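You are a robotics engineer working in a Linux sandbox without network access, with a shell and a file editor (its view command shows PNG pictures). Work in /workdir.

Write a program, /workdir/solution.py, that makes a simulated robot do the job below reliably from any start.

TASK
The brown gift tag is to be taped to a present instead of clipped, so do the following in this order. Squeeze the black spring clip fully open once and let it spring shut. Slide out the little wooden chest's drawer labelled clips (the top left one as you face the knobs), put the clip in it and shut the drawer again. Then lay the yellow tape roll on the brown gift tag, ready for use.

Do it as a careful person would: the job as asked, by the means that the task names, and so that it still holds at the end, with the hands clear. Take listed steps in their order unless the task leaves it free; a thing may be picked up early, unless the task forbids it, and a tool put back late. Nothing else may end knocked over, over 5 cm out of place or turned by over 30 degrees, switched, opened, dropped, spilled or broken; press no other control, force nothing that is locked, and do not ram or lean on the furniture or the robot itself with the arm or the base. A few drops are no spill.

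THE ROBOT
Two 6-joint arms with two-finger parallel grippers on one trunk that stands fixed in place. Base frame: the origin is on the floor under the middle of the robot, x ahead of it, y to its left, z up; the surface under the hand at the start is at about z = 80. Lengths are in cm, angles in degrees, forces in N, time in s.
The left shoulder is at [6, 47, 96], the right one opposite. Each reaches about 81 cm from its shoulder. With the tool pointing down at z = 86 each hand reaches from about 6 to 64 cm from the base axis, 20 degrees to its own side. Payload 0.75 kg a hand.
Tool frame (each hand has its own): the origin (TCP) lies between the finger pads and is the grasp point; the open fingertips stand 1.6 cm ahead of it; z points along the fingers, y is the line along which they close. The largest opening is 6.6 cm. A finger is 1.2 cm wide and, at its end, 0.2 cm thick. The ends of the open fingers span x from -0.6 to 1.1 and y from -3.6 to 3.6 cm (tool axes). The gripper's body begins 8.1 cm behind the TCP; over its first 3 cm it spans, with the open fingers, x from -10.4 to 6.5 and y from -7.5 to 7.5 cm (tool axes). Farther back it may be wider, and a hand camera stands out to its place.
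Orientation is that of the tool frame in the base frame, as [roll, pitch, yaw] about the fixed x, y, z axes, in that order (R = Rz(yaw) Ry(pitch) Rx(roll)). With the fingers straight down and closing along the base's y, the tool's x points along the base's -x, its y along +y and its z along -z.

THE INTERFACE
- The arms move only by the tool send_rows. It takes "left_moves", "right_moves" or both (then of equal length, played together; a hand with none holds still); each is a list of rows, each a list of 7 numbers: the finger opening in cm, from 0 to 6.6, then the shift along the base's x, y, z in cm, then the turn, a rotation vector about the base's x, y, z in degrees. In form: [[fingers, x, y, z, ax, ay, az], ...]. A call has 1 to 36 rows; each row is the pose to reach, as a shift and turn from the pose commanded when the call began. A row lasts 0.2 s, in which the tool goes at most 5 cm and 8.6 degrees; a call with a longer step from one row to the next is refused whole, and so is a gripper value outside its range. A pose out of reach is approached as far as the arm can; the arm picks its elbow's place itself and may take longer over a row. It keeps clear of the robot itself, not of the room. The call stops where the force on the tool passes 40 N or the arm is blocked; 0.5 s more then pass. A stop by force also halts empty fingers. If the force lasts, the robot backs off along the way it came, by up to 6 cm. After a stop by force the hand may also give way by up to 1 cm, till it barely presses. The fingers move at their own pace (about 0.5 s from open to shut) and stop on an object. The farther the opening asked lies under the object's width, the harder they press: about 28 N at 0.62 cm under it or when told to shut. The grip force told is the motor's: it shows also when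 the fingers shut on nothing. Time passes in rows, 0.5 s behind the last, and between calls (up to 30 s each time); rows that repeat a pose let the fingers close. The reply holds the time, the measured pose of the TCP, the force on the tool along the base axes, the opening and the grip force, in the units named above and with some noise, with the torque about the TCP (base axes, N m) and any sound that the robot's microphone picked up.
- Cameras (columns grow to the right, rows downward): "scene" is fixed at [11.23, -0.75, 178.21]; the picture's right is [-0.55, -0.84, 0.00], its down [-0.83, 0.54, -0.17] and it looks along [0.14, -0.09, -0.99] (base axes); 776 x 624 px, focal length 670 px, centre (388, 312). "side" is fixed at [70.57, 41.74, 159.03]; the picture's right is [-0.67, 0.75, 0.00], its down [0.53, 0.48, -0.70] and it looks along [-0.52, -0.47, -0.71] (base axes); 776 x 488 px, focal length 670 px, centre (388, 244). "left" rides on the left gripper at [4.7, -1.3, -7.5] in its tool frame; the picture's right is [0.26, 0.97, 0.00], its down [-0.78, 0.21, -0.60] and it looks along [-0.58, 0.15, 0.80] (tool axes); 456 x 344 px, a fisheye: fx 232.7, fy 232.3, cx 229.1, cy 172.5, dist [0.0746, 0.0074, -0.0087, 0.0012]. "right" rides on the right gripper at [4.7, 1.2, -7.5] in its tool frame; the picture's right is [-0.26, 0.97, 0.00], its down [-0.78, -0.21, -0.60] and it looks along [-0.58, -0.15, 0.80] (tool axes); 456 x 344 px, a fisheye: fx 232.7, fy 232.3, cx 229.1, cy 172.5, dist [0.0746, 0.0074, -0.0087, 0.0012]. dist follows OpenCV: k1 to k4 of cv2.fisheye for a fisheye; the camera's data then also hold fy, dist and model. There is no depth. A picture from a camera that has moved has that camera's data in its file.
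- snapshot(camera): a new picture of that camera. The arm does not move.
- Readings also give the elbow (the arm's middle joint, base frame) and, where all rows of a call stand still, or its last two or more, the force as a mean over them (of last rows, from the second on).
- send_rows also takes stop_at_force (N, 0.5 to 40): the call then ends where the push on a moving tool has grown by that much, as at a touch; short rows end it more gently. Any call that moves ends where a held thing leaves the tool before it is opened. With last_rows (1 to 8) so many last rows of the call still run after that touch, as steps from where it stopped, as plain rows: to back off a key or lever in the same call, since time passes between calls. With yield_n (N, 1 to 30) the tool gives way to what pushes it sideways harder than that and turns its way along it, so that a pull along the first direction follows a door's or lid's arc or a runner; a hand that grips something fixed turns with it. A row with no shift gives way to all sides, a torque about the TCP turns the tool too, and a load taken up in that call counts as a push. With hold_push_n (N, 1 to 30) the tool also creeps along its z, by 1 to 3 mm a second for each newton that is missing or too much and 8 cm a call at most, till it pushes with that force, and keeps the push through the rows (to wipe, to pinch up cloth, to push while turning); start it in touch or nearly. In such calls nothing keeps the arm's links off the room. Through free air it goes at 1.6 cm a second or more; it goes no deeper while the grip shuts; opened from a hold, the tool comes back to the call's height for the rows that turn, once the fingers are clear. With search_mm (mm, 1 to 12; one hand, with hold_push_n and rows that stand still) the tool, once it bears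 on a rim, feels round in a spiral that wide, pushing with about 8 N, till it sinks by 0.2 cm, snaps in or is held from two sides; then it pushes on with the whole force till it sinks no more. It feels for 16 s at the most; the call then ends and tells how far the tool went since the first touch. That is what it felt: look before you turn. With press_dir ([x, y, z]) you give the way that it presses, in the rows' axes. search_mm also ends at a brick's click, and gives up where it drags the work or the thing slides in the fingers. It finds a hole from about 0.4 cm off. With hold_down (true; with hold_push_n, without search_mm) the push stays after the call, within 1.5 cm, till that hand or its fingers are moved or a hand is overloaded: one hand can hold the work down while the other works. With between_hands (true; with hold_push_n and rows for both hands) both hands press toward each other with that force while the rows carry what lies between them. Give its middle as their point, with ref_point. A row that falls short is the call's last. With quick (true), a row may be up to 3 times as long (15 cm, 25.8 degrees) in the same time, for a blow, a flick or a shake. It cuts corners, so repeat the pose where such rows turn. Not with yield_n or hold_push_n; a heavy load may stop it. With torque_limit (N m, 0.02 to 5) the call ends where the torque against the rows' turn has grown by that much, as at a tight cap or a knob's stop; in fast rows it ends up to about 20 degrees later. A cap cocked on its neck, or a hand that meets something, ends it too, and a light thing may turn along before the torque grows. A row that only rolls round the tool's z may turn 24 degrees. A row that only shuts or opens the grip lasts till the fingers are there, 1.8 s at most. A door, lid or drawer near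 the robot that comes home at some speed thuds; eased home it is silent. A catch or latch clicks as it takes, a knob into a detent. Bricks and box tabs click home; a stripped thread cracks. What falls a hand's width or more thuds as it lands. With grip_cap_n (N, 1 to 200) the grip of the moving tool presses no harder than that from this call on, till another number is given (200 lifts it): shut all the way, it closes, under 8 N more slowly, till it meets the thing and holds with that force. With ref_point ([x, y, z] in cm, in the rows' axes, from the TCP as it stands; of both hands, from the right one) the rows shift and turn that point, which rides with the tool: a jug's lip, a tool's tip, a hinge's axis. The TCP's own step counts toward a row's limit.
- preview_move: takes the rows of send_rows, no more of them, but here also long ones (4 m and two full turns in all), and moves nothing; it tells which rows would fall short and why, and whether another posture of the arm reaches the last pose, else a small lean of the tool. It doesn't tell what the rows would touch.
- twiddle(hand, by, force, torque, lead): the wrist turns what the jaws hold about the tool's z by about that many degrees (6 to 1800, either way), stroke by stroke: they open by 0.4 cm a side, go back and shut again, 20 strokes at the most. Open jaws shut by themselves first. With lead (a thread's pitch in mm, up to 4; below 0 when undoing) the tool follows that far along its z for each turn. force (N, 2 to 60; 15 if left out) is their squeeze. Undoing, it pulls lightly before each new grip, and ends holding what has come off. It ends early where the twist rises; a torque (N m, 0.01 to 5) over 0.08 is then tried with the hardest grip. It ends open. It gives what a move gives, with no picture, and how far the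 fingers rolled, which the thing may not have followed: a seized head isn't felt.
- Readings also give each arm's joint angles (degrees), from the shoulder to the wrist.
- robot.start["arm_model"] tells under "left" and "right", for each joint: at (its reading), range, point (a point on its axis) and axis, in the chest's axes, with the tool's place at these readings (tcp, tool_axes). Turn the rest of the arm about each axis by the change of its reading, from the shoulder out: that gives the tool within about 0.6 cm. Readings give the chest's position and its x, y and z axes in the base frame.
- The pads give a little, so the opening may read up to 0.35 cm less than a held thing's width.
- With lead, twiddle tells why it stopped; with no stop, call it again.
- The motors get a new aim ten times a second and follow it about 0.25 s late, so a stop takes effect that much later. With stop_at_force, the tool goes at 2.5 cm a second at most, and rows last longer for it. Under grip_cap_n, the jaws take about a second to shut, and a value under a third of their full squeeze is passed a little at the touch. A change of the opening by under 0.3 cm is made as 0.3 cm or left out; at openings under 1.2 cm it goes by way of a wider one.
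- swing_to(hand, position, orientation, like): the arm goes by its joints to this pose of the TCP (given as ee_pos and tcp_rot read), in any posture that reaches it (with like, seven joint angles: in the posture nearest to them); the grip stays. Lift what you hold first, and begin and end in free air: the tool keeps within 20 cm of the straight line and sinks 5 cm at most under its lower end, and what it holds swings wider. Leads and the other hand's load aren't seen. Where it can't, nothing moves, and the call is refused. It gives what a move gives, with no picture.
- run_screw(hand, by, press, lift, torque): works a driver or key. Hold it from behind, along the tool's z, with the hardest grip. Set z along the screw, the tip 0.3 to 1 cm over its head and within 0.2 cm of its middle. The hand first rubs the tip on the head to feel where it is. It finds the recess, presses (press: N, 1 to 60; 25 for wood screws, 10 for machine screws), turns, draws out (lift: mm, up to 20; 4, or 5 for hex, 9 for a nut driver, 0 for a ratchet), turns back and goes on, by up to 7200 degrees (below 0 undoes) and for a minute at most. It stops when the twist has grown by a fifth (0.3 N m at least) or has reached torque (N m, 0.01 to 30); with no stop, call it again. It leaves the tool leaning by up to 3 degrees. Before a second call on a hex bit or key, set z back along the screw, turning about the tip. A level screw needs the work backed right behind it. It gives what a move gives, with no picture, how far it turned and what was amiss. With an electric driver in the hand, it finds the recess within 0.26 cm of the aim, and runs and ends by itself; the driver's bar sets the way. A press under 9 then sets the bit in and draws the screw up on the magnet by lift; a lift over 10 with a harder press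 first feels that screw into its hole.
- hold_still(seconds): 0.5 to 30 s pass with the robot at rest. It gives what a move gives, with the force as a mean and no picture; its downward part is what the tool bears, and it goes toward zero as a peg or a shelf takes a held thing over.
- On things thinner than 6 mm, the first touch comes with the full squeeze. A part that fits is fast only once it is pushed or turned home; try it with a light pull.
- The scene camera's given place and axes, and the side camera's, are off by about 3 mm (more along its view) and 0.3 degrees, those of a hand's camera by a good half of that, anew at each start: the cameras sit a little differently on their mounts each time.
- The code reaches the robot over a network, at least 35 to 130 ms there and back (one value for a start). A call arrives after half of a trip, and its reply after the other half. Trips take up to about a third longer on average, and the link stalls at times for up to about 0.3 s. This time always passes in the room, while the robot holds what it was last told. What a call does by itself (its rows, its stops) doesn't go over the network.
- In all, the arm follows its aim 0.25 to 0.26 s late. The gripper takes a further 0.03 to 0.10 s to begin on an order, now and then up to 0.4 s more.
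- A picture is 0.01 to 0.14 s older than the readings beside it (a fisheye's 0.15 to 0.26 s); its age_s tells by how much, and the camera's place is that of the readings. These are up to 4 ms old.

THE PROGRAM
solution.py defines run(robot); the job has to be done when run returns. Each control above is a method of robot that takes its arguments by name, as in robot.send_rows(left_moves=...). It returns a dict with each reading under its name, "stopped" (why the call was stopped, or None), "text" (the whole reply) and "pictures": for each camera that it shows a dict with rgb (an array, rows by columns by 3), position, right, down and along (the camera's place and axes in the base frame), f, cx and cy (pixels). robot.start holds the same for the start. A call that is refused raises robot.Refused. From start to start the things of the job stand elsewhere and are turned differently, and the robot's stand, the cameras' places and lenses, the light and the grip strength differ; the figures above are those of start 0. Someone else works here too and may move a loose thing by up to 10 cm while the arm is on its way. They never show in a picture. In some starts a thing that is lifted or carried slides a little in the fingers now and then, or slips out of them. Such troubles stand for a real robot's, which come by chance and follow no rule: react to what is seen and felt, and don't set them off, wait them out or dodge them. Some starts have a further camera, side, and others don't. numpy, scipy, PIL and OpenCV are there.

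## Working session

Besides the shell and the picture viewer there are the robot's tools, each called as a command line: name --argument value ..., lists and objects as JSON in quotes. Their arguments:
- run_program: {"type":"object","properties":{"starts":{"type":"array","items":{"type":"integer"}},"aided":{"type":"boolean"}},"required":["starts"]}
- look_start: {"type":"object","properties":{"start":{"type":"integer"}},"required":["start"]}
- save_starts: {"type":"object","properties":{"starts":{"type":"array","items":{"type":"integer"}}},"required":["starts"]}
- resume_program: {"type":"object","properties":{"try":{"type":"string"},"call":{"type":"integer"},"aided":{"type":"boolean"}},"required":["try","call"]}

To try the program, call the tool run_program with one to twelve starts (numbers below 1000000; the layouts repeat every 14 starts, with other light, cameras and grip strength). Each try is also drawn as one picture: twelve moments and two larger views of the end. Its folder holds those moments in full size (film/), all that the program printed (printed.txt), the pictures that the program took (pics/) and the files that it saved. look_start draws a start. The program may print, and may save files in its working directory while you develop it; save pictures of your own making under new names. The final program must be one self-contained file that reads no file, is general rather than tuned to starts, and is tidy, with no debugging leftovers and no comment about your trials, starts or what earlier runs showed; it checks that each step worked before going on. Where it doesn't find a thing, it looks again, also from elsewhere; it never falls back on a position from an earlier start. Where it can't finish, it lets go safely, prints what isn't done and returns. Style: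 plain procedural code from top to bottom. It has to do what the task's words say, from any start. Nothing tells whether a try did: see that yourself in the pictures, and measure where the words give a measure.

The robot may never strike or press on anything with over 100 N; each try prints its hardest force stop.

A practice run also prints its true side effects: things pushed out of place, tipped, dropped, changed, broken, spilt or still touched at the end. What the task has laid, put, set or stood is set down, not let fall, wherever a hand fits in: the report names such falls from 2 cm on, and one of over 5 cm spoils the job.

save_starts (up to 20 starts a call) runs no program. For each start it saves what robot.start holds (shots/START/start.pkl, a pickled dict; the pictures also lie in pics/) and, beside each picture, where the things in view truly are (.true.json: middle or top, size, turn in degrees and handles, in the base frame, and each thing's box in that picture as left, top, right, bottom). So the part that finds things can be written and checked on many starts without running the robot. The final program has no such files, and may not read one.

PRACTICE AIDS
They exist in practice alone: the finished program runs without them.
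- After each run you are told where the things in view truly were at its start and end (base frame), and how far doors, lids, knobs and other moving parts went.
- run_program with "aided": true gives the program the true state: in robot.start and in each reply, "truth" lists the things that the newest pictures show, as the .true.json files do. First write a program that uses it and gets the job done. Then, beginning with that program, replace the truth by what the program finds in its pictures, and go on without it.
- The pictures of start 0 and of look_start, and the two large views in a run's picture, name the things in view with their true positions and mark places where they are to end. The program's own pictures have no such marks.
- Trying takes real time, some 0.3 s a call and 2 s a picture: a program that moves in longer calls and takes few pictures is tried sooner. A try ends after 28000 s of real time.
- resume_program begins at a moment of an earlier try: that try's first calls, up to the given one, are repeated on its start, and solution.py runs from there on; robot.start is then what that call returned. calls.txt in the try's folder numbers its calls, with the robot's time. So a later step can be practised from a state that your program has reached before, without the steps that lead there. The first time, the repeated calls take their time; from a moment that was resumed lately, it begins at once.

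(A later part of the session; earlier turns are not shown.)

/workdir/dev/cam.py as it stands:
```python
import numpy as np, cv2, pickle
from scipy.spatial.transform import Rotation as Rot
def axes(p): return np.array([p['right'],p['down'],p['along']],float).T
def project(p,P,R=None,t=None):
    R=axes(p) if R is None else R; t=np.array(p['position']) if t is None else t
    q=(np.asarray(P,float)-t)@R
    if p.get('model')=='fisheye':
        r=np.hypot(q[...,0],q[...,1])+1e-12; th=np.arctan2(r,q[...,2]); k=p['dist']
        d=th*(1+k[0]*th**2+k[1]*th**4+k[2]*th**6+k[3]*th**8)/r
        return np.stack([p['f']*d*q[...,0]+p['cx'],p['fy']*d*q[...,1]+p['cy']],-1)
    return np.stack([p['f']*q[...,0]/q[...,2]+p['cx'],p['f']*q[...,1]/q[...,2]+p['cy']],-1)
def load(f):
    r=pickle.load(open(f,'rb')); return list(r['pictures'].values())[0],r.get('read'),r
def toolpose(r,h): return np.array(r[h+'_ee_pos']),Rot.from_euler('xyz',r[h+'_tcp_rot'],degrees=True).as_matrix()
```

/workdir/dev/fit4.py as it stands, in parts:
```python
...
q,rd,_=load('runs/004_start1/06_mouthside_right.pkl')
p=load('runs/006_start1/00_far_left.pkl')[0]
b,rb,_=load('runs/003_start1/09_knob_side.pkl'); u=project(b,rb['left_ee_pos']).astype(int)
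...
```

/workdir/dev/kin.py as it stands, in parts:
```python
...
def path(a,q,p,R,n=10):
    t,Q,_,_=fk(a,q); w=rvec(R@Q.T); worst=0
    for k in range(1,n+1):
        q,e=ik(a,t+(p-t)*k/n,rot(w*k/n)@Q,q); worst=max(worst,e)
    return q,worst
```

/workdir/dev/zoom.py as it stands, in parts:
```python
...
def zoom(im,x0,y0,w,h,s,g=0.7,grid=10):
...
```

View /workdir/dev/v.png

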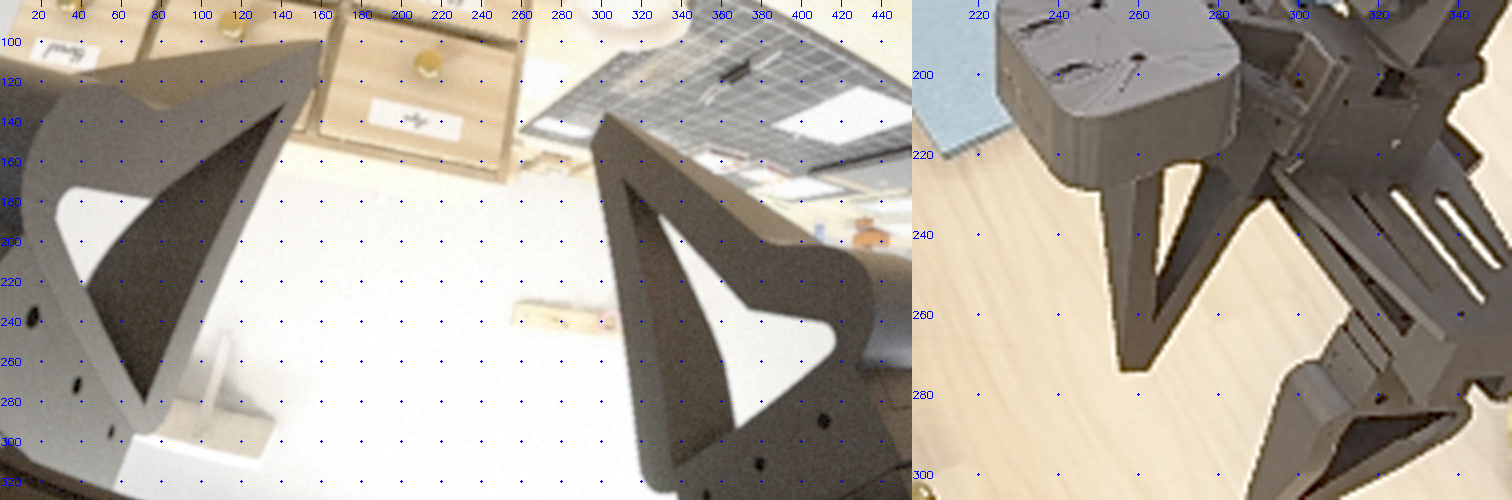

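```bash
cd /workdir; python3 - <<'E'
import sys; sys.path.insert(0,'dev')
from cam import *; from zoom import *
a=load('runs/006_start1/00_far_left.pkl')[0]; b=load('runs/003_start1/06_half_left.pkl')[0]; c=load('runs/003_start1/05_shut_left.pkl')[0]
cv2.imwrite('dev/v.png',np.vstack([np.hstack([zoom(a['rgb'],0,90,180,240,4,0.5,20),zoom(a['rgb'],276,104,180,240,4,0.5,20)]),zoom(b['rgb'],0,90,456,250,3,0.5,20)[:,:1368].repeat(1,0)[:0].reshape(0,1440,3)]))
cv2.imwrite('dev/v2.png',zoom(b['rgb'],0,90,456,250,3,0.5,20))
E
```

```text
(no output)
```

View /workdir/dev/v.png

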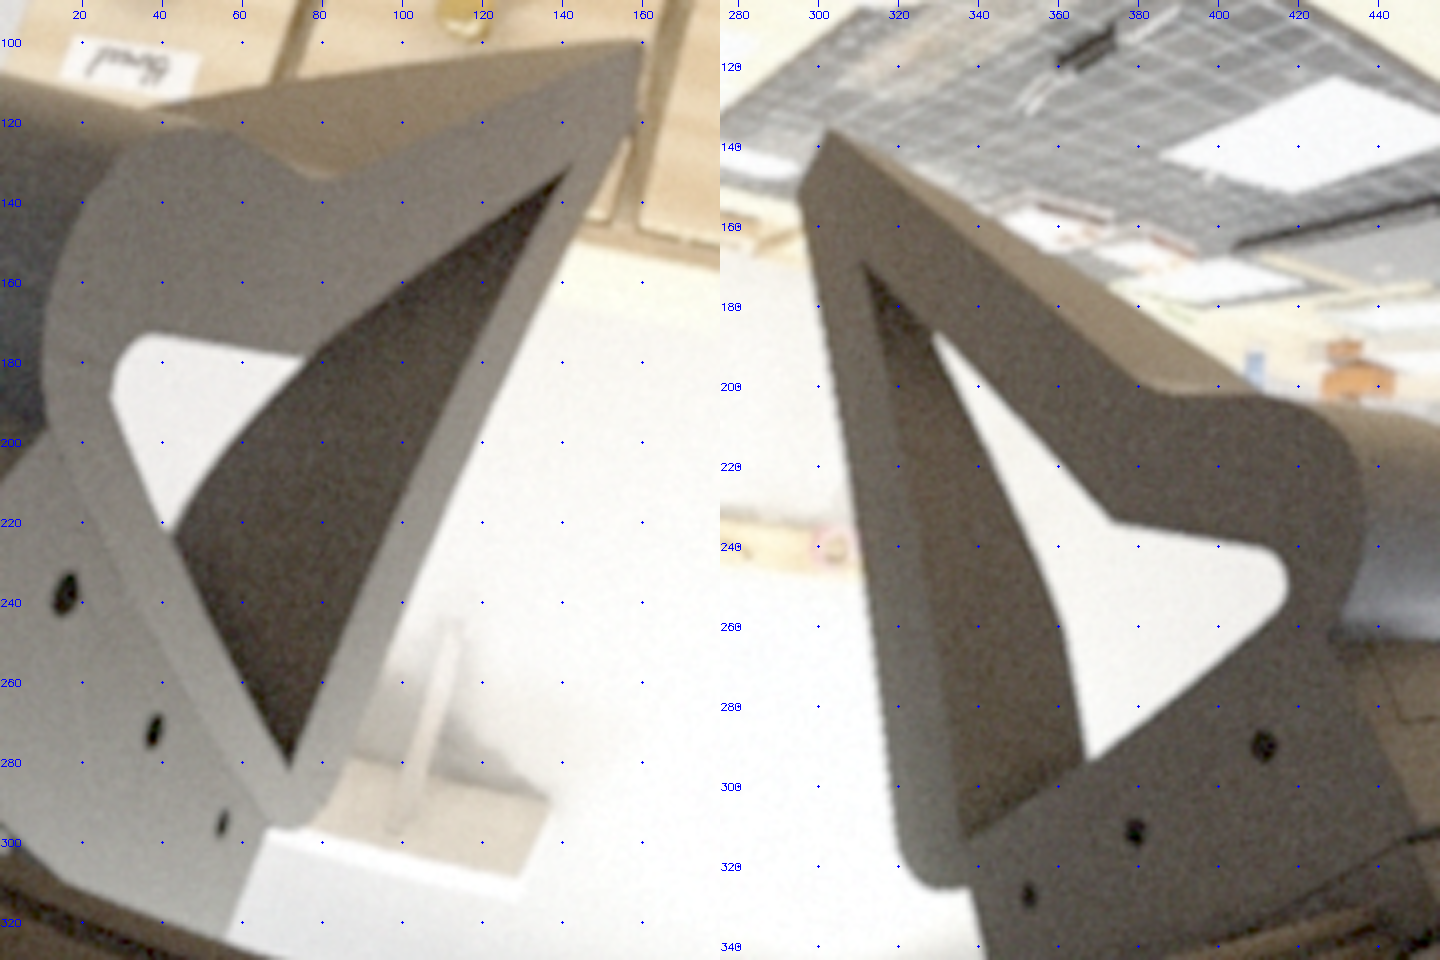

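View /workdir/dev/v2.png

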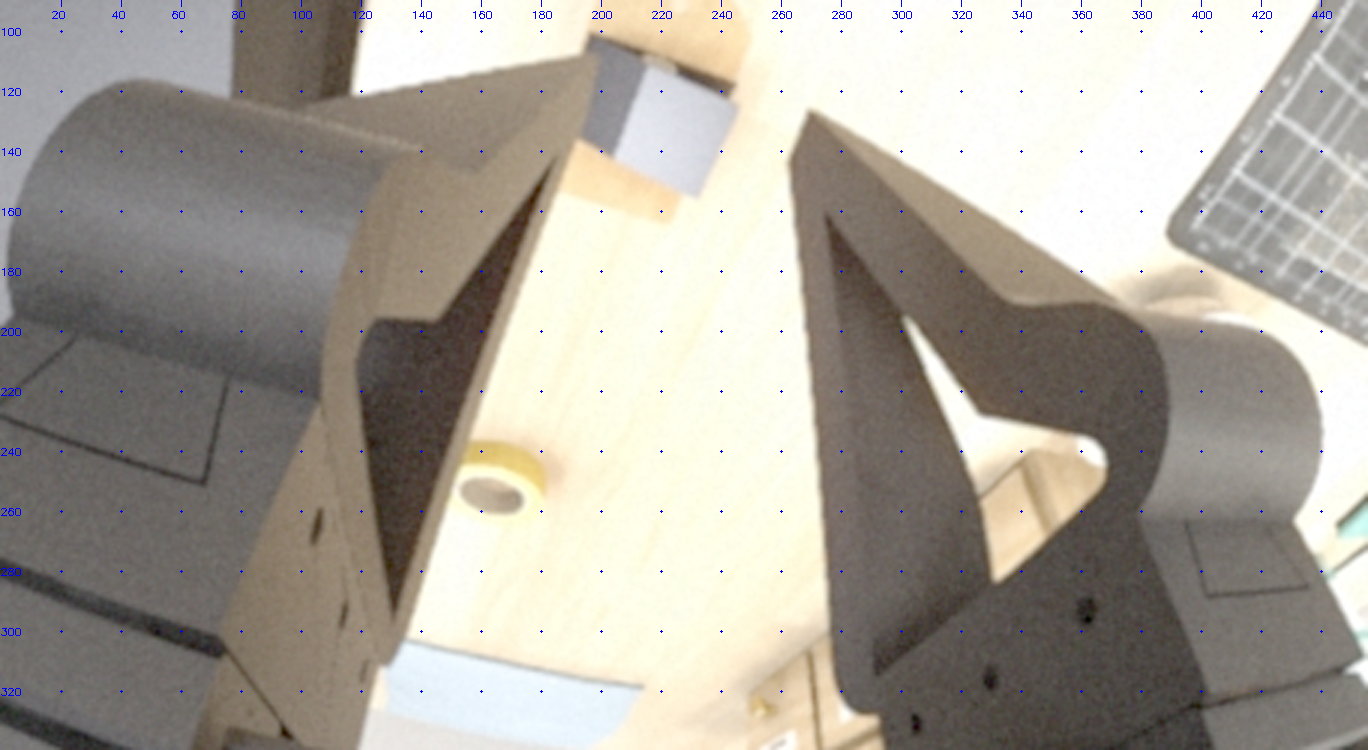

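```bash
cd /workdir; cat > dev/fit5.py <<'E'
import sys; sys.path.insert(0,'dev')
from cam import *
from scipy.optimize import least_squares
np.set_printoptions(precision=2,suppress=True)
a,ra,_=load('runs/006_start1/00_far_left.pkl'); t,R=toolpose(ra,'left')
c=R.T@(a['position']-t); A=R.T@axes(a); print(c)
# name: finger -y at 6.6, +y at 6.6, -y at 3.2, +y at 3.2
F={'tip+x':[(160,99),(303,135.5),(198,107.5),(269.7,126.7)],'tip-x':[(158.5,117),(295,150.5),(196,125),(262.5,143)],'apex':[(141.5,131),(311.5,168.5),(186,142),(274.5,161)],
'holelow':[(71.5,281.5),(336,313),(130,297),(291,314)],'notch':[(80,134),(386,202),(156,147),(337,191)],'padlow':[(73,296),(328,325.5),(128,312),(285,327)],'s1':[(15.5,238),(411.5,290),(105,265),(362,293)],'s2':[(38,272),(379,311.5),(114,295),(329.5,316)],'s3':[(55,295.5),(352.7,327),(121,313),(305,330)]}
Y=[-3.3,3.3,-1.6,1.6]
def res(x):
    o=[]
    for i,(n,U) in enumerate(F.items()):
        px,pz,dy=x[6+3*i:9+3*i]
        o.append((project(a,[[px,y+np.sign(y)*dy,pz] for y in Y],Rot.from_rotvec(np.radians(x[:3])).as_matrix()@A,c+x[3:6])-U).ravel())
    return np.r_[np.concatenate(o),x[:3]/0.15,x[3]/0.15,x[4]/0.15,x[5]/0.15]
r=least_squares(res,np.r_[np.zeros(6),np.tile([0.5,-1,0],len(F))]); print(r.x[:6],np.std(r.fun))
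for i,n in enumerate(F): print(n,r.x[6+3*i:9+3*i])
A=Rot.from_rotvec(np.radians(r.x[:3])).as_matrix()@A; c=c+r.x[3:6]
def onplane(u,y): 
    s=least_squares(lambda x:project(a,[x[0],y,x[1]],A,c)-u,[1,-3]); return s.x
for u in [(410,202),(428,210),(436,228),(435,245),(430,262),(455,330),(340,344)]: print(u,onplane(u,3.3))
# outer corner of the bulge and the outer edge of the wedge
x=onplane((380,263),1.6); print('bulge root',x,least_squares(lambda y:project(a,[x[0],y[0],x[1]],A,c)-(430.5,263.5),[3]).x-1.6)
tip=r.x[6:8]; nt=r.x[18:20]
for u,y0 in (((47,116),-3.3),((101,124),-1.6),((409,201),3.3),((120,105),-3.3)):
    s=least_squares(lambda w:project(a,[tip[0]+(nt[0]-tip[0])*w[0],y0+np.sign(y0)*w[1],tip[1]+(nt[1]-tip[1])*w[0]],A,c)-u,[0.8,1]); print('wedge',tip+(nt-tip)*s.x[0],s.x[1])
for u in [(360,254),(366,292)]:
    hl=r.x[15:17]; ap=r.x[12:14]
    s=least_squares(lambda w:project(a,[ap[0]+(hl[0]-ap[0])*w[0],3.3+w[1],ap[1]+(hl[1]-ap[1])*w[0]],A,c)-u,[0.8,1]); print('back',ap+(hl-ap)*s.x[0],s.x[1])
E
python3 dev/fit5.py
```

```text
[ 4.77 -1.26 -7.38]
[-0.04 -0.   -0.13  0.   -0.06 -0.  ] 0.5911593734978677
tip+x [0.9  2.18 0.06]
tip-x [ 0.07  2.1  -0.01]
apex [0.29 0.25 0.18]
holelow [-1.64 -4.98  0.73]
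notch [ 2.06 -3.38  0.55]
padlow [-2.26 -5.19  0.78]
s1 [ 1.28 -5.67  0.79]
s2 [ 0.08 -5.67  0.78]
s3 [-1.07 -5.66  0.75]
(410, 202) [ 2.83 -4.36]
(428, 210) [ 3.05 -4.83]
(436, 228) [ 2.96 -5.24]
(435, 245) [ 2.74 -5.49]
(430, 262) [ 2.46 -5.69]
(455, 330) [ 2.29 -7.04]
(340, 344) [-0.92 -6.16]
bulge root [ 2.59 -5.83] [1.41]
wedge [ 1.92 -2.69] 1.9498206060843717
wedge [ 1.88 -2.51] 2.1812845516424937
wedge [ 1.98 -2.99] 2.021533646928969
wedge [ 1.4  -0.22] 0.9091948724684812
back [-0.89 -2.95] 2.08793169542337
back [-1.4  -4.31] 2.180709045208364
```

```bash
cd /workdir; mkdir -p src; cat > src/10_geom.py <<'E'
# ---------------------------------------------------------------- frames

def rot(degrees):
    """Rotation matrix of a rotation vector."""
    return cv2.Rodrigues(np.radians(np.asarray(degrees, float)))[0]


def rotvec(matrix):
    return np.degrees(Rotation.from_matrix(matrix[:3, :3]).as_rotvec())


def frame(position=(0, 0, 0), axes=np.eye(3)):
    pose = np.eye(4)
    pose[:3, :3], pose[:3, 3] = axes, position
    return pose


def nudge(step):
    """Frame of a shift followed by a rotation vector."""
    return frame(step[:3], rot(step[3:]))


def apply(pose, points):
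    return np.asarray(points, float) @ pose[:3, :3].T + pose[:3, 3]


def gap(start, end):
    """Shift and turn from one pose to another, in base axes."""
    return np.r_[end[:3, 3] - start[:3, 3], rotvec(end[:3, :3] @ start[:3, :3].T)]


def heading(vector):
    return np.degrees(np.arctan2(vector[1], vector[0]))


def leaning(yaw, tilt):
    """Tool axes with the fingers down, swung by tilt toward the heading yaw."""
    return rot([0, 0, yaw]) @ rot([0, -tilt, 0]) @ np.diag([-1.0, 1.0, -1.0])


E
cat > src/30_see.py <<'E'
# ---------------------------------------------------------------- pictures

def project(view, points):
    """Pixels of points given in the base frame."""
    q = apply(inv(view["pose"]), points)
    x, y, z = q[..., 0], q[..., 1], q[..., 2]
    if view.get("model") == "fisheye":
        radius = np.hypot(x, y) + 1e-9
        angle = np.minimum(np.arctan2(radius, z), 1.6)
        scale = angle * np.polyval(np.r_[view["dist"][::-1], 1], angle ** 2) / radius
    else:
        scale = 1 / np.maximum(z, 1e-3)
    return np.stack([view["f"] * scale * x + view["cx"],
                     view.get("fy", view["f"]) * scale * y + view["cy"]], -1)


def sample(image, pixels, outside=np.nan):
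    """The image's values at fractional pixels."""
    return map_coordinates(image, [pixels[..., 1], pixels[..., 0]], order=1, cval=outside)


def channel(view, weights):
    """A weighted sum of the logarithms of red, green and blue, so blind to exposure."""
    smooth = cv2.GaussianBlur(view["rgb"].astype(np.float32), (0, 0), 0.6)
    return np.log(smooth + 20) @ np.float32(weights)


def rim_points(face, spacing=0.2):
    """Points all round a polygon, and the way the rim runs at each."""
    points, ways = [], []
    for a, b in zip(face, np.roll(face, -1, 0)):
        count = max(1, int(round(norm(b - a) / spacing)))
        points.append(a + np.outer((np.arange(count) + 0.5) / count, b - a))
        ways.append(np.tile((b - a) / norm(b - a), (count, 1)))
    return np.vstack(points), np.vstack(ways)


def outline(view, faces, pose):
    """Points of a shape that lie on its silhouette, with their outward normals in the picture."""
    points, ways = (np.vstack(part) for part in zip(*map(rim_points, faces)))
    pixels = project(view, apply(pose, points))
    normals = (project(view, apply(pose, points + 0.01 * ways)) - pixels)[:, ::-1] * [1, -1]
    normals /= norm(normals, axis=1, keepdims=True) + 1e-9
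    corner = pixels.min(0) - 3
    zoom = min(6.0, 900 / (pixels.max(0) - corner).max())
    mask = np.zeros(((pixels.max(0) - corner + 3) * zoom).astype(int)[::-1], np.float32)
    for face in faces:
        rim = np.vstack([a + np.outer(np.arange(8) / 8, b - a) for a, b in zip(face, np.roll(face, -1, 0))])
        cv2.fillPoly(mask, [np.int32((project(view, apply(pose, rim)) - corner) * zoom * 16)], 1.0, shift=4)
    ahead, behind = (sample(mask, (pixels - corner) * zoom + 2.5 * way * normals, 0) > 0.5 for way in (1, -1))
    keep = ahead != behind
    return points[keep], np.where(ahead[:, None], -normals, normals)[keep]


def align(view, image, faces, pose, spread, reaches, floor, usable=None):
    """Fit a shape that is lower in the image than its surroundings, starting from a pose.

    spread: how far the pose may be off, along and about its own axes. reaches: the search
    widths in pixels, one for each round. floor: the least step in the image that is an edge.
    Returns the pose and the share of the visible outline that lies on an edge.
    """
    step, share = np.zeros(6), 0.0
    for reach in reaches:
        points, normals = outline(view, faces, pose @ nudge(step))
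        pixels = project(view, apply(pose @ nudge(step), points))
        seen = sample(view["hidden"], pixels, 1) < 0.5
        if usable is not None:
            seen &= usable(points)
        if seen.sum() < 12:
            return pose, 0.0
        points, normals, pixels = points[seen], normals[seen], pixels[seen]
        offsets = np.arange(-reach - 1, reach + 1.01, 0.25)
        profile = sample(image, pixels[:, None] + offsets[:, None] * normals[:, None])
        rise = np.nan_to_num(profile[:, 8:] - profile[:, :-8])
        offsets = offsets[4:-4]
        best = np.argmax(rise * (1 - 0.5 * (offsets / reach) ** 2), 1)
        height = rise[np.arange(len(best)), best]
        near = np.maximum(rise - 0.6 * height[:, None], 0) * (abs(offsets - offsets[best, None]) <= 2)
        found = (near @ offsets) / (near.sum(1) + 1e-9)
        edges = pixels + found[:, None] * normals
        trust = np.clip(height / floor - 0.5, 0, 1) * min(1.0, 60 / len(points))

        def misses(trial):
            return ((project(view, apply(pose @ nudge(trial), points)) - edges) * normals).sum(1)

        for _ in range(4):
            miss = misses(step)
            slope = np.array([misses(step + 0.01 * unit) - miss for unit in np.eye(6)]).T * 100
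            slack = max(0.5, reach / 3)
            weight = trust / (slack ** 2 + miss ** 2)
            prior = 1 / np.square(spread)
            step = step - np.linalg.solve((slope.T * weight) @ slope + np.diag(prior),
                                          (slope.T * weight) @ miss + prior * step)
        share = np.mean((abs(misses(step)) < 1.0) & (height > floor)) * min(1.0, seen.mean() / 0.5)
    return pose @ nudge(step), share


E
cat > dev/head.py <<'E'
import cv2
import numpy as np
from numpy.linalg import inv, norm
from scipy.ndimage import map_coordinates
from scipy.spatial.transform import Rotation
E
cat > dev/cal_fing.py <<'E'
exec(open('dev/head.py').read()); exec(open('src/10_geom.py').read()); exec(open('src/30_see.py').read())
import pickle
np.set_printoptions(precision=2,suppress=True)
def fingers(op):
    F=[]
    for s in(-1,1):
        V=np.array([[0.9,0,2.15],[0.07,0,2.12],[-2.4,0.78,-4.9],[2.06,0.55,-3.38],[2.06,2.15,-3.38],[0.9,0.15,2.15]])
        V=(V+[0,op/2,0])*[1,s,1]
        F+=[V[[0,1,2,3]],V[[0,5,4,3]]]
    return F
res=[];ims=[]
for s in range(20):
    st=pickle.load(open(f'shots/{s}/start.pkl','rb'))
    for h in('left','right'):
        v=dict(st['pictures'][h]); T=frame(st[h+'_ee_pos'],Rotation.from_euler('xyz',st[h+'_tcp_rot'],degrees=True).as_matrix())
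        v['pose']=inv(T)@frame(v['position'],np.array([v['right'],v['down'],v['along']]).T); v['hidden']=np.zeros(v['rgb'].shape[:2],np.float32)
        P,sh=align(v,np.exp(channel(v,[1,0,0]))/255,fingers(6.6),frame([-0.1,0,-0.3]),[.3,.3,.4,.2,.2,.2],[12,8,4,2,2],0.05,lambda p:p[:,2]>np.where(p[:,0]>0.5,-2,-4))
        x=gap(np.eye(4),P); res.append(x); print(s,h,x,round(sh,2))
        if s in(2,5):
            im=cv2.resize(v['rgb'][:,:,::-1],None,fx=2,fy=2)
            for u in project(v,apply(P,outline(v,fingers(6.6),P)[0])): cv2.circle(im,tuple(np.round(u*2+.5).astype(int)),1,(0,0,255),-1)
            ims.append(im[150:650,60:860])
print(np.mean(res,0),np.median(res,0),np.std(res,0))
cv2.imwrite('dev/v.png',np.hstack(ims[::3]))
E
python3 dev/cal_fing.py | awk 'NR%2{printf "%s | ",$0;next}1'
```

```text
0 left [-0.23 -0.01  0.25  0.02 -0.01  0.15] 0.77 | 0 right [-0.29 -0.12  0.25 -0.04  0.02 -0.02] 0.8
1 left [-0.25  0.07  0.54  0.02  0.03  0.1 ] 0.76 | 1 right [-0.31 -0.21  0.22  0.01  0.04 -0.2 ] 0.79
2 left [-0.43 -0.1   0.29  0.01  0.03  0.15] 0.78 | 2 right [-0.29 -0.14  0.02  0.01  0.01 -0.16] 0.78
3 left [-0.26 -0.23  0.18 -0.03  0.06  0.28] 0.72 | 3 right [-0.18 -0.21  0.23  0.01  0.04 -0.09] 0.8
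4 left [-0.4   0.17  0.15  0.08 -0.02 -0.01] 0.77 | 4 right [-0.44 -0.13  0.03  0.    0.03 -0.15] 0.75
5 left [-0.09 -0.04  0.11  0.05 -0.01  0.04] 0.8 | 5 right [-0.26 -0.06 -0.01 -0.05  0.03 -0.1 ] 0.79
6 left [-0.3   0.05  0.35  0.03  0.04  0.05] 0.75 | 6 right [-0.29  0.2   0.06 -0.02  0.   -0.05] 0.79
7 left [-0.15 -0.14  0.21  0.03  0.03  0.08] 0.75 | 7 right [ 0.1   0.02 -0.15 -0.02  0.08 -0.08] 0.78
8 left [ 0.04 -0.25  0.14 -0.05  0.08  0.33] 0.73 | 8 right [-0.09 -0.04 -0.37 -0.07  0.   -0.01] 0.75
9 left [-0.16  0.05 -0.04  0.   -0.    0.13] 0.79 | 9 right [-0.22  0.02 -0.02 -0.05  0.03 -0.06] 0.79
10 left [-0.36  0.08  0.24 -0.01  0.02  0.2 ] 0.77 | 10 right [-0.3  -0.12  0.05 -0.08 -0.02 -0.07] 0.75
11 left [-0.38  0.12  0.22  0.09 -0.04  0.  ] 0.72 | 11 right [-0.1  -0.23 -0.01 -0.02  0.05 -0.08] 0.77
12 left [-0.11 -0.07  0.3   0.05  0.01 -0.02] 0.8 | 12 right [-0.21 -0.02 -0.17  0.01  0.04 -0.18] 0.77
13 left [-0.34  0.17  0.21  0.    0.    0.13] 0.75 | 13 right [-0.09  0.17 -0.02 -0.07  0.07 -0.04] 0.75
14 left [ 0.14  0.04 -0.1   0.08  0.02  0.02] 0.77 | 14 right [-0.1  -0.08  0.07 -0.03  0.06 -0.06] 0.75
15 left [-0.14 -0.27  0.07 -0.01  0.02  0.16] 0.73 | 15 right [-0.1  -0.09  0.03 -0.05  0.03 -0.04] 0.8
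16 left [ 0.18 -0.16 -0.04  0.04  0.07  0.04] 0.79 | 16 right [-0.08 -0.22 -0.03 -0.02  0.04 -0.15] 0.75
17 left [-0.23  0.12  0.58  0.02  0.04  0.06] 0.76 | 17 right [-0.21 -0.12  0.   -0.06  0.04 -0.03] 0.79
18 left [-0.22 -0.03  0.29  0.06 -0.03 -0.02] 0.79 | 18 right [-0.15  0.06  0.19 -0.06  0.03 -0.01] 0.78
19 left [-0.47 -0.01  0.37 -0.01  0.03  0.23] 0.73 | 19 right [-0.31  0.03  0.26 -0.03  0.02 -0.1 ] 0.73
[-0.2  -0.04  0.12 -0.    0.03  0.01] [-0.22 -0.04  0.13 -0.    0.03 -0.01] [0.15 0.13 0.18 0.04 0.03 0.12] | 
```

View /workdir/dev/v.png

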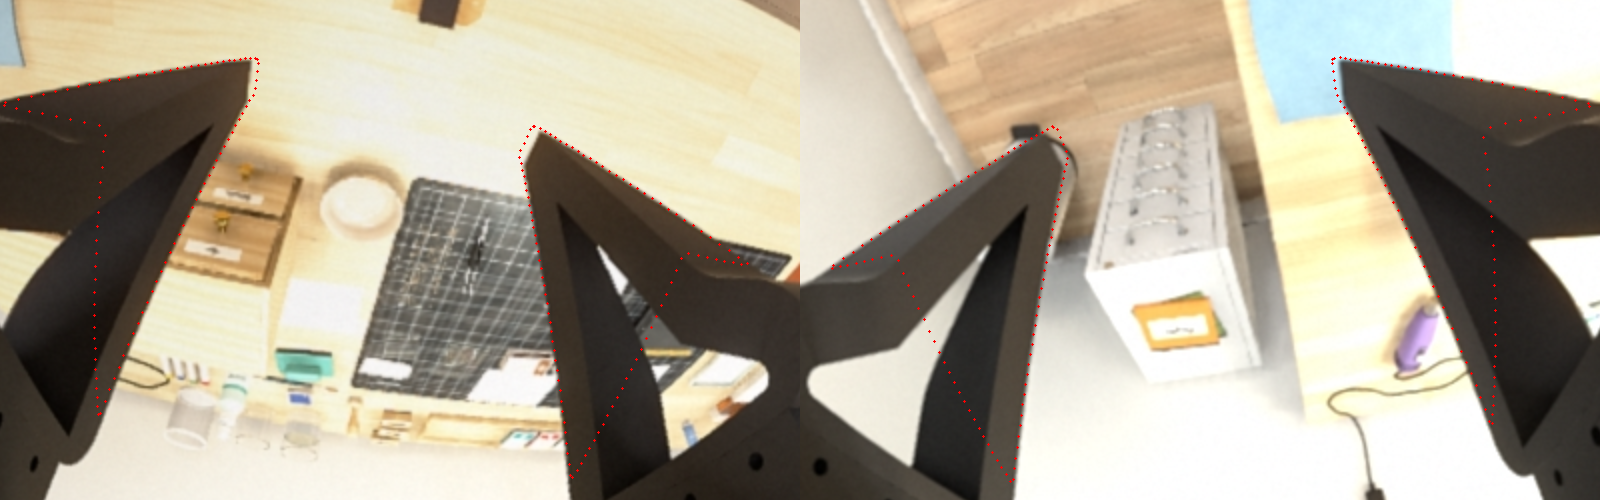

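```bash
cd /workdir; cat > dev/cal_fing2.py <<'E'
exec(open('dev/head.py').read()); exec(open('src/10_geom.py').read()); exec(open('src/30_see.py').read())
import pickle,glob
from scipy.optimize import least_squares
np.set_printoptions(precision=2,suppress=True)
def tool(st,h): return frame(st[h+'_ee_pos'],Rotation.from_euler('xyz',st[h+'_tcp_rot'],degrees=True).as_matrix())
def cam(v): return frame(v['position'],np.array([v['right'],v['down'],v['along']]).T)
for f in sorted(glob.glob('runs/00[36]*/*left.pkl'))[::2]:
    r=pickle.load(open(f,'rb')); print(f[5:],(inv(tool(r['read'],'left'))@cam(r['pictures']['left']))[:3,3],r['read']['left_opening'])
V0=np.array([[0.9,0,2.15],[0.07,0,2.12],[-2.4,0.78,-4.9],[2.06,0.55,-3.38],[2.06,2.15,-3.38],[0.9,0.15,2.15]])
def fingers(V,op=6.6):
    F=[]
    for s in(-1,1):
        W=(V+[0,op/2,0])*[1,s,1]
        F+=[W[[0,1,2,3]],W[[0,5,4,3]]]
    return F
views=[]
for s in range(20):
    st=pickle.load(open(f'shots/{s}/start.pkl','rb'))
    for h in('left','right'):
        v=dict(st['pictures'][h]); v['pose']=inv(tool(st,h))@cam(v); v['hidden']=np.zeros(v['rgb'].shape[:2],np.float32); v['im']=np.exp(channel(v,[1,0,0]))/255; v['n']=(s,h); views.append(v)
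# edges: (a, b, fractions)
E=[(0,1,np.linspace(.2,.8,5)),(1,2,np.linspace(.03,.55,12)),(5,4,np.linspace(.04,.6,12))]
def pts(V): return np.vstack([(V[a]+np.outer(t,V[b]-V[a])+[0,3.3,0])*[1,s,1] for s in(-1,1) for a,b,t in E])
def tang(V): return np.vstack([np.tile((V[b]-V[a])*[1,s,1],(len(t),1)) for s in(-1,1) for a,b,t in E])
V=V0.copy(); X=np.zeros((40,3))
for i,v in enumerate(views):
    X[i]=align(v,v['im'],fingers(V),frame([0,0,0]),[.3,.3,.2,.01,.01,.01],[12,8,4],0.05,lambda p:p[:,2]>0)[0][:3,3]
for reach in (5,3,2,2):
    D=[]
    for v,x in zip(views,X):
        u=project(v,pts(V)+x); n=(project(v,pts(V)+x+.01*tang(V))-u)[:,::-1]*[1,-1]; n/=norm(n,axis=1,keepdims=True)
        for k,s in enumerate((-1,1)):
            c=project(v,np.array([0.4,s*3.6,0.5])+x); sl=slice(29*k,29*k+29)
            n[sl]*=np.sign(((u[sl]-c)*n[sl]).sum(1))[:,None]
        o=np.arange(-reach-1,reach+1.01,.25); pr=sample(v['im'],u[:,None]+o[:,None]*n[:,None]); ri=np.nan_to_num(pr[:,8:]-pr[:,:-8]); o=o[4:-4]
        b=ri.argmax(1); hgt=ri.max(1); near=np.maximum(ri-.6*hgt[:,None],0)*(abs(o-o[b,None])<=2); fo=near@o/(near.sum(1)+1e-9)
        D.append((u+fo[:,None]*n,n,hgt>0.12))
    def mk(y):
        W=V0.copy(); W[0,[0,2]]=y[0:2]; W[1,[0,2]]=y[2:4]; W[5,[0,2]]=y[0:2]; W[5,1]=y[4]; W[2,[0,1]]=y[5:7]; W[4,[0,1]]=y[7:9]; W[3,0]=y[7]; W[[0,1],1]=y[9]; return W
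    def res(z):
        W=mk(z[:10]); Xs=z[10:].reshape(-1,3); P=pts(W)
        return np.concatenate([((project(v,P+x)-d[0])*d[1]).sum(1)*d[2]/.4 for v,x,d in zip(views,Xs,D)]+[Xs.ravel()/.3,Xs.mean(0)*300,[z[9]*1000]])
    r=least_squares(res,np.r_[V[0,[0,2]],V[1,[0,2]],V[5,1],V[2,:2],V[4,:2],0,X.ravel()],loss='soft_l1',max_nfev=15)
    V=mk(r.x[:10]); X=r.x[10:].reshape(-1,3); print(np.median(abs(r.fun))*.4)
print(V); print(X[::2].mean(0),X[1::2].mean(0),X.std(0)); print(X[:6])
E
python3 dev/cal_fing2.py
```

```text
003_start1/00_h15_left.pkl [ 4.64 -1.25 -7.35] 6.6
003_start1/02_h3_left.pkl [ 4.64 -1.26 -7.37] 6.6
003_start1/05_shut_left.pkl [ 4.7  -1.2  -7.36] 0.0
003_start1/07_knob_left.pkl [ 4.77 -1.25 -7.34] 6.6
006_start1/01_mid_left.pkl [ 4.78 -1.29 -7.38] 6.6
006_start1/03_at_left.pkl [ 4.79 -1.25 -7.38] 3.99
006_start1/05_out_left.pkl [ 4.81 -1.25 -7.39] 1.32
006_start1/07_over_left.pkl [ 4.71 -1.21 -7.35] 6.6
0.13893084923085294
0.13492811145155212
0.13253311958005518
0.13311640482271095
[[ 0.83 -0.    1.67]
 [-0.13 -0.    1.68]
 [-2.45  0.62 -4.9 ]
 [ 1.87  0.55 -3.38]
 [ 1.87  2.36 -3.38]
 [ 0.83  0.29  1.67]]
[-0.01 -0.06  0.1 ] [ 0.01 -0.04 -0.1 ] [0.15 0.12 0.19]
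[[-0.02 -0.04  0.13]
 [-0.09 -0.09  0.11]
 [-0.06  0.03  0.44]
 [-0.1  -0.17  0.07]
 [-0.23 -0.13  0.16]
 [-0.08 -0.1  -0.11]]
```

```bash
cd /workdir; cat > dev/ortho.py <<'E'
exec(open('dev/head.py').read()); exec(open('src/10_geom.py').read()); exec(open('src/30_see.py').read())
import pickle
def cam(v): return frame(v['position'],np.array([v['right'],v['down'],v['along']]).T)
rows=[]
for s in (0,2,3,5,7,14,17,19):
    st=pickle.load(open(f'shots/{s}/start.pkl','rb')); v=dict(st['pictures']['scene']); v['pose']=cam(v)
    X,Y=np.meshgrid(np.arange(56,16,-.125),np.arange(36,-28,-.125),indexing='ij')
    u=project(v,np.stack([X,Y,0*X+80.5],-1)).astype(np.float32)
    o=cv2.remap(v['rgb'],u[...,0],u[...,1],cv2.INTER_LINEAR); f=o.astype(np.float32)
    g=lambda a:np.repeat(np.clip(a,0,255).astype(np.uint8)[...,None],3,2)
    rows.append(np.vstack([o[:,:,::-1],g((f[...,1]-f[...,2])*1.7),g(f[...,2])]))
cv2.imwrite('dev/v.png',cv2.resize(np.vstack([np.hstack(rows[:4]),np.hstack(rows[4:])]),None,fx=.65,fy=.65,interpolation=cv2.INTER_AREA))
E
python3 dev/ortho.py
```

```text
(no output)
```

View /workdir/dev/v.png

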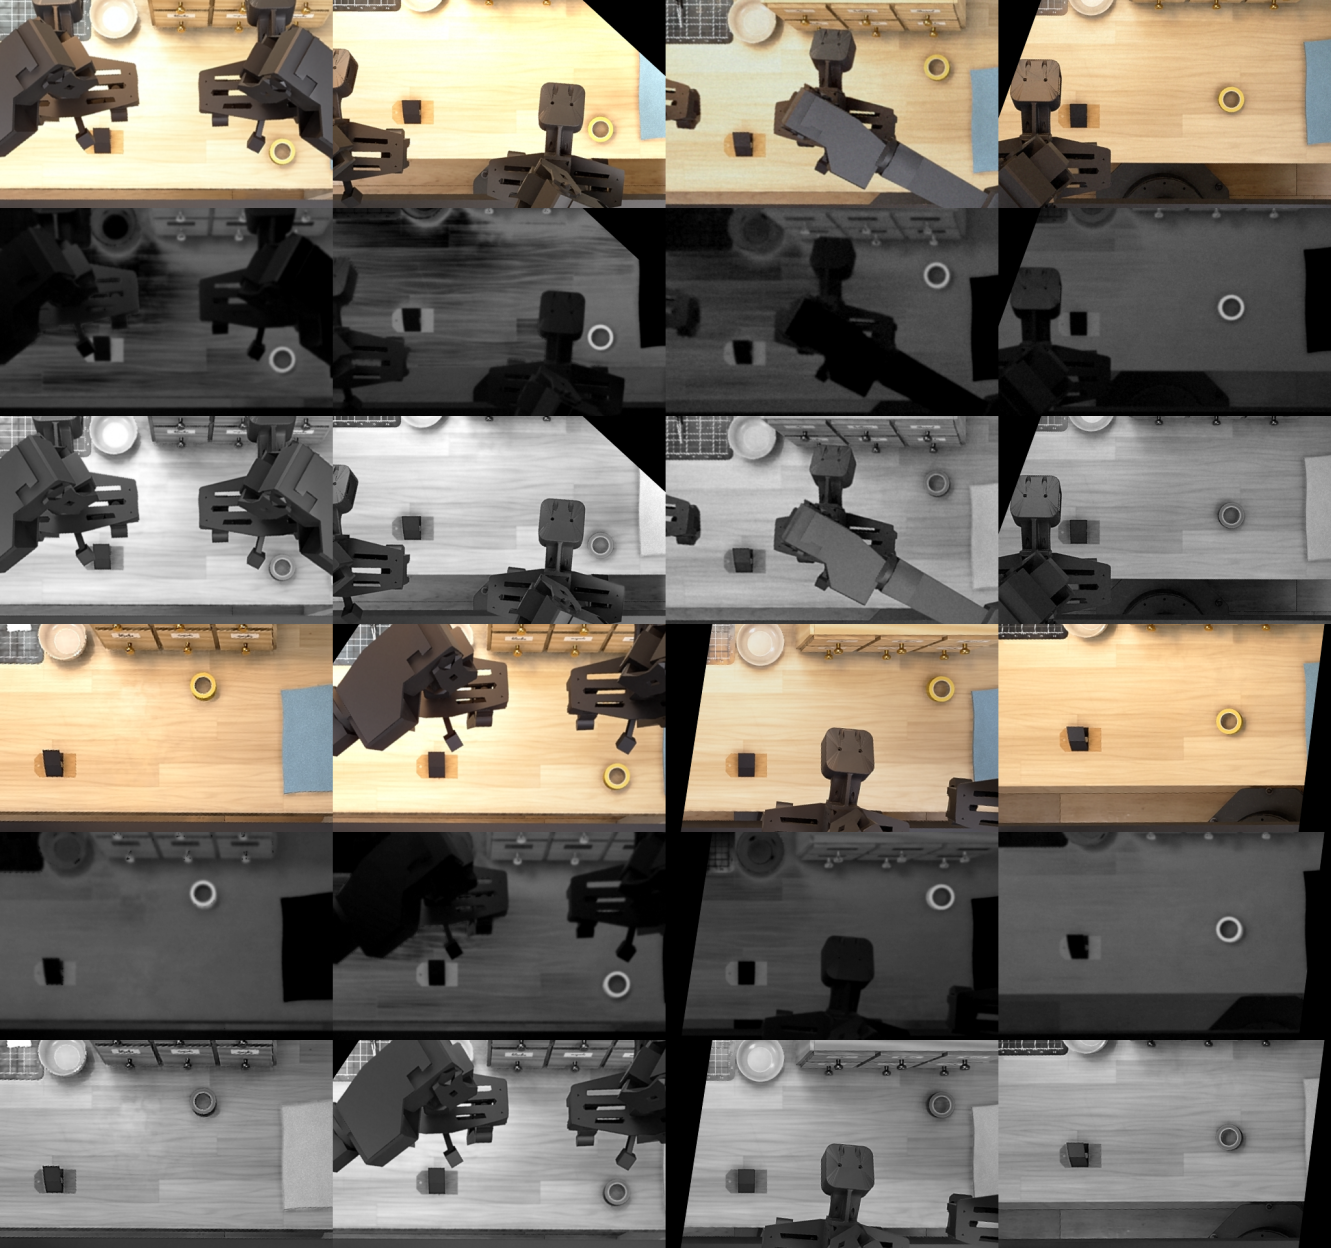

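```bash
cd /workdir; cat > src/00_head.py <<'E'
"""Squeeze the spring clip, put it away in the clips drawer, and lay the tape roll on the gift tag.

Lengths are in cm, angles in degrees, forces in N. A pose is a 4 x 4 matrix in the base frame.
"""
import itertools

import cv2
import numpy as np
from numpy.linalg import inv, norm
from scipy.ndimage import map_coordinates
from scipy.spatial.transform import Rotation

TABLE = 80.0
WIDE = 6.6
TIP = np.array([0.35, 0.0, 1.67])

# The clip: x runs from its mouth to its levers, y along its hinge, z up from its base plate.
CLIP_PROFILE = np.array([[-2.2, 0.0], [2.4, 0.0], [2.4, 0.08], [0.3, 0.08], [0.55, 0.6], [0.35, 1.3],
                         [2.4, 1.8], [2.4, 1.88], [-0.3, 1.2], [-2.2, 0.15]])
CLIP_WIDTH = 3.2

TAPE_RADIUS, TAPE_HEIGHT = 2.4, 1.5
TAG_RIM = np.array([[-4, -2.3], [2.95, -2.3], [4, -1.22], [4, 1.22], [2.95, 2.3], [-4, 2.3]])

# The chest: the origin is the head of its top left knob with the drawer shut; x points into
# the chest, y to the left and z up.
KNOB_HEIGHT = 11.2
DRAWER_PLACES = np.array([[0, -10.8 * column, -7.9 * row] for row in range(2) for column in range(3)])
LABEL = np.array([[1.45, -2.52, 2.08], [1.45, 2.52, 2.08], [1.45, 2.52, 3.54], [1.45, -2.52, 3.54]])


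E
cat > src/20_move.py <<'E'
# ---------------------------------------------------------------- arms

def read(hand, reply):
    """Take over a reply's readings of this hand."""
    name = hand["name"]
    axes = Rotation.from_euler("xyz", reply[name + "_tcp_rot"], degrees=True).as_matrix()
    hand["read"] = frame(reply[name + "_ee_pos"], axes)
    hand["joints"] = np.delete(reply[name + "_joint angles"], 2)
    hand["opening"] = reply[name + "_opening"]
    hand["stopped"] = reply["stopped"]


def new_hand(robot, name):
    model = robot.start["arm_model"][name]
    trunk = frame(robot.start["chest position"], np.transpose(robot.start["chest axes"]))
    hand = {"robot": robot, "name": name, "side": 1 if name == "left" else -1, "grip": WIDE,
            "zero": np.delete(model["at"], 2), "range": np.delete(model["range"], 2, 0),
            "pivots": apply(trunk, np.delete(model["point"], 2, 0)),
            "axes": np.delete(model["axis"], 2, 0) @ trunk[:3, :3].T,
            "home": trunk @ frame(model["tcp"], np.transpose(model["tool_axes"]))}
    read(hand, robot.start)
    return hand


def kinematics(hand, joints):
    """The tool's pose at these joint angles, and its shift and turn for a degree of each joint."""
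    link, pivots, axes = np.eye(4), [], []
    for pivot, axis, angle in zip(hand["pivots"], hand["axes"], joints - hand["zero"]):
        pivots.append(apply(link, pivot))
        axes.append(link[:3, :3] @ axis)
        turn = rot(axis * angle)
        link = link @ frame(pivot - turn @ pivot, turn)
    pose = link @ hand["home"]
    return pose, np.vstack([np.radians(np.cross(axes, pose[:3, 3] - pivots)).T, np.transpose(axes)])


def joints_for(hand, pose, joints):
    """Joint angles for a pose, near the given ones; None where it is out of reach."""
    weights = np.repeat([1, 0.3], 3)
    for _ in range(30):
        now, slope = kinematics(hand, joints)
        miss, slope = gap(now, pose) * weights, slope * weights[:, None]
        if abs(miss).max() < 0.01:
            return joints
        step = np.linalg.solve(slope.T @ slope + 2e-4 * np.eye(6), slope.T @ miss)
        joints = np.clip(joints + step * min(1, 25 / abs(step).max()), *hand["range"].T)
    return None


def send(hand, step, speed=3.5, rest=0, **options):
    """Shift and turn the commanded pose by step, in even rows of at most speed."""
    count = int(np.ceil(max(1, norm(step[:3]) / speed, norm(step[3:]) / min(8, 3 * speed))))
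    for done in range(0, count, 30):
        shares = np.arange(1, min(30, count - done) + 1) / count
        rows = [[hand["grip"], *map(float, share * step)] for share in shares]
        read(hand, hand["robot"].send_rows(**{hand["name"] + "_moves": rows + rows[-1:] * rest}, **options))
        if hand["stopped"]:
            return False
    return True


E
cat > dev/wrap.py <<'E'


# ---- dev harness: records every call
import pickle as _pk, time as _tm, traceback as _tb
class _Log:
    def __init__(s, robot):
        s._r=robot; s.start=robot.start; s.Refused=robot.Refused; s.log=[('start',{},s._strip(robot.start))]; s.tag=None
    def _strip(s,r):
        r=dict(r); r.pop('text',None)
        r['pictures']={c:{k:v for k,v in p.items() if k!='rgb'} for c,p in r.get('pictures',{}).items()}
        return r
    def __getattr__(s,n):
        f=getattr(s._r,n)
        def g(**k):
            r=f(**k); q=s._strip(r); q['where']=[x.name for x in _tb.extract_stack()[:-1] if x.filename.endswith('solution.py')][2:]
            s.log.append((n,k,q)); return r
        return g
_run=run
def run(robot):
    L=_Log(robot); t=_tm.process_time()
    try: _run(L)
    finally:
        _pk.dump(L.log,open('log.pkl','wb')); print('cpu %.0f s'%(_tm.process_time()-t))
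E
cat > dev/e5.py <<'E'
def go(hand,p,R,n=2):
    for k in range(n): send(hand,gap(hand['read'],frame(p,R)))
def run(robot):
    L=new_hand(robot,'left');R=new_hand(robot,'right')
    T={t['name']:t for t in robot.start['truth']}
    K=np.array(T['clips drawer']['handles'][0]); C=np.array(T['kraft gift tag']['centre']); P=np.array(T['yellow paper tape roll']['centre']); P[2]=80
    shot=lambda h: robot.snapshot(camera=h['name'])
    go(R,[28,-42,108],leaning(0,0),1)
    go(L,[28,42,108],leaning(0,0),1)
    robot.snapshot(camera='scene')
    go(L,[30,12,104],leaning(-20,50),1); shot(L)
    go(L,K+[-9,0,4],leaning(0,45)); shot(L)
    go(L,K+[-4,0,2],leaning(0,45)); shot(L)
    go(L,K+[-9,2,6],leaning(-35,28)); shot(L)
    go(L,K+[-12,0,0],leaning(-30,25)); shot(L)
    go(L,C+[-1.5,0,11],leaning(0,10)); shot(L)
    go(L,C+[-1,0,5],leaning(0,10)); shot(L)
    go(L,C+[-1,0,12],leaning(0,10),1)
    go(L,[31,8,90],rot([-45,0,0])@leaning(0,0)); shot(L)
    go(L,[28,42,108],leaning(0,0),1)
    go(R,[30,-15,104],leaning(15,50),1); shot(R)
    go(R,K+[-9,-10.8,4],leaning(0,45)); shot(R)
    go(R,P+[-6,-4,13],leaning(35,25),1); shot(R)
    go(R,P+[-3,-2,8],leaning(35,25)); shot(R)
    go(R,[30,-8,95],leaning(35,25),1)
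    go(R,[33,2,89],rot([45,0,0])@leaning(0,0)@rot([0,0,15])); shot(R)
E
cat src/00_head.py src/10_geom.py src/20_move.py dev/e5.py dev/wrap.py > solution.py
```

```text
(no output)
```

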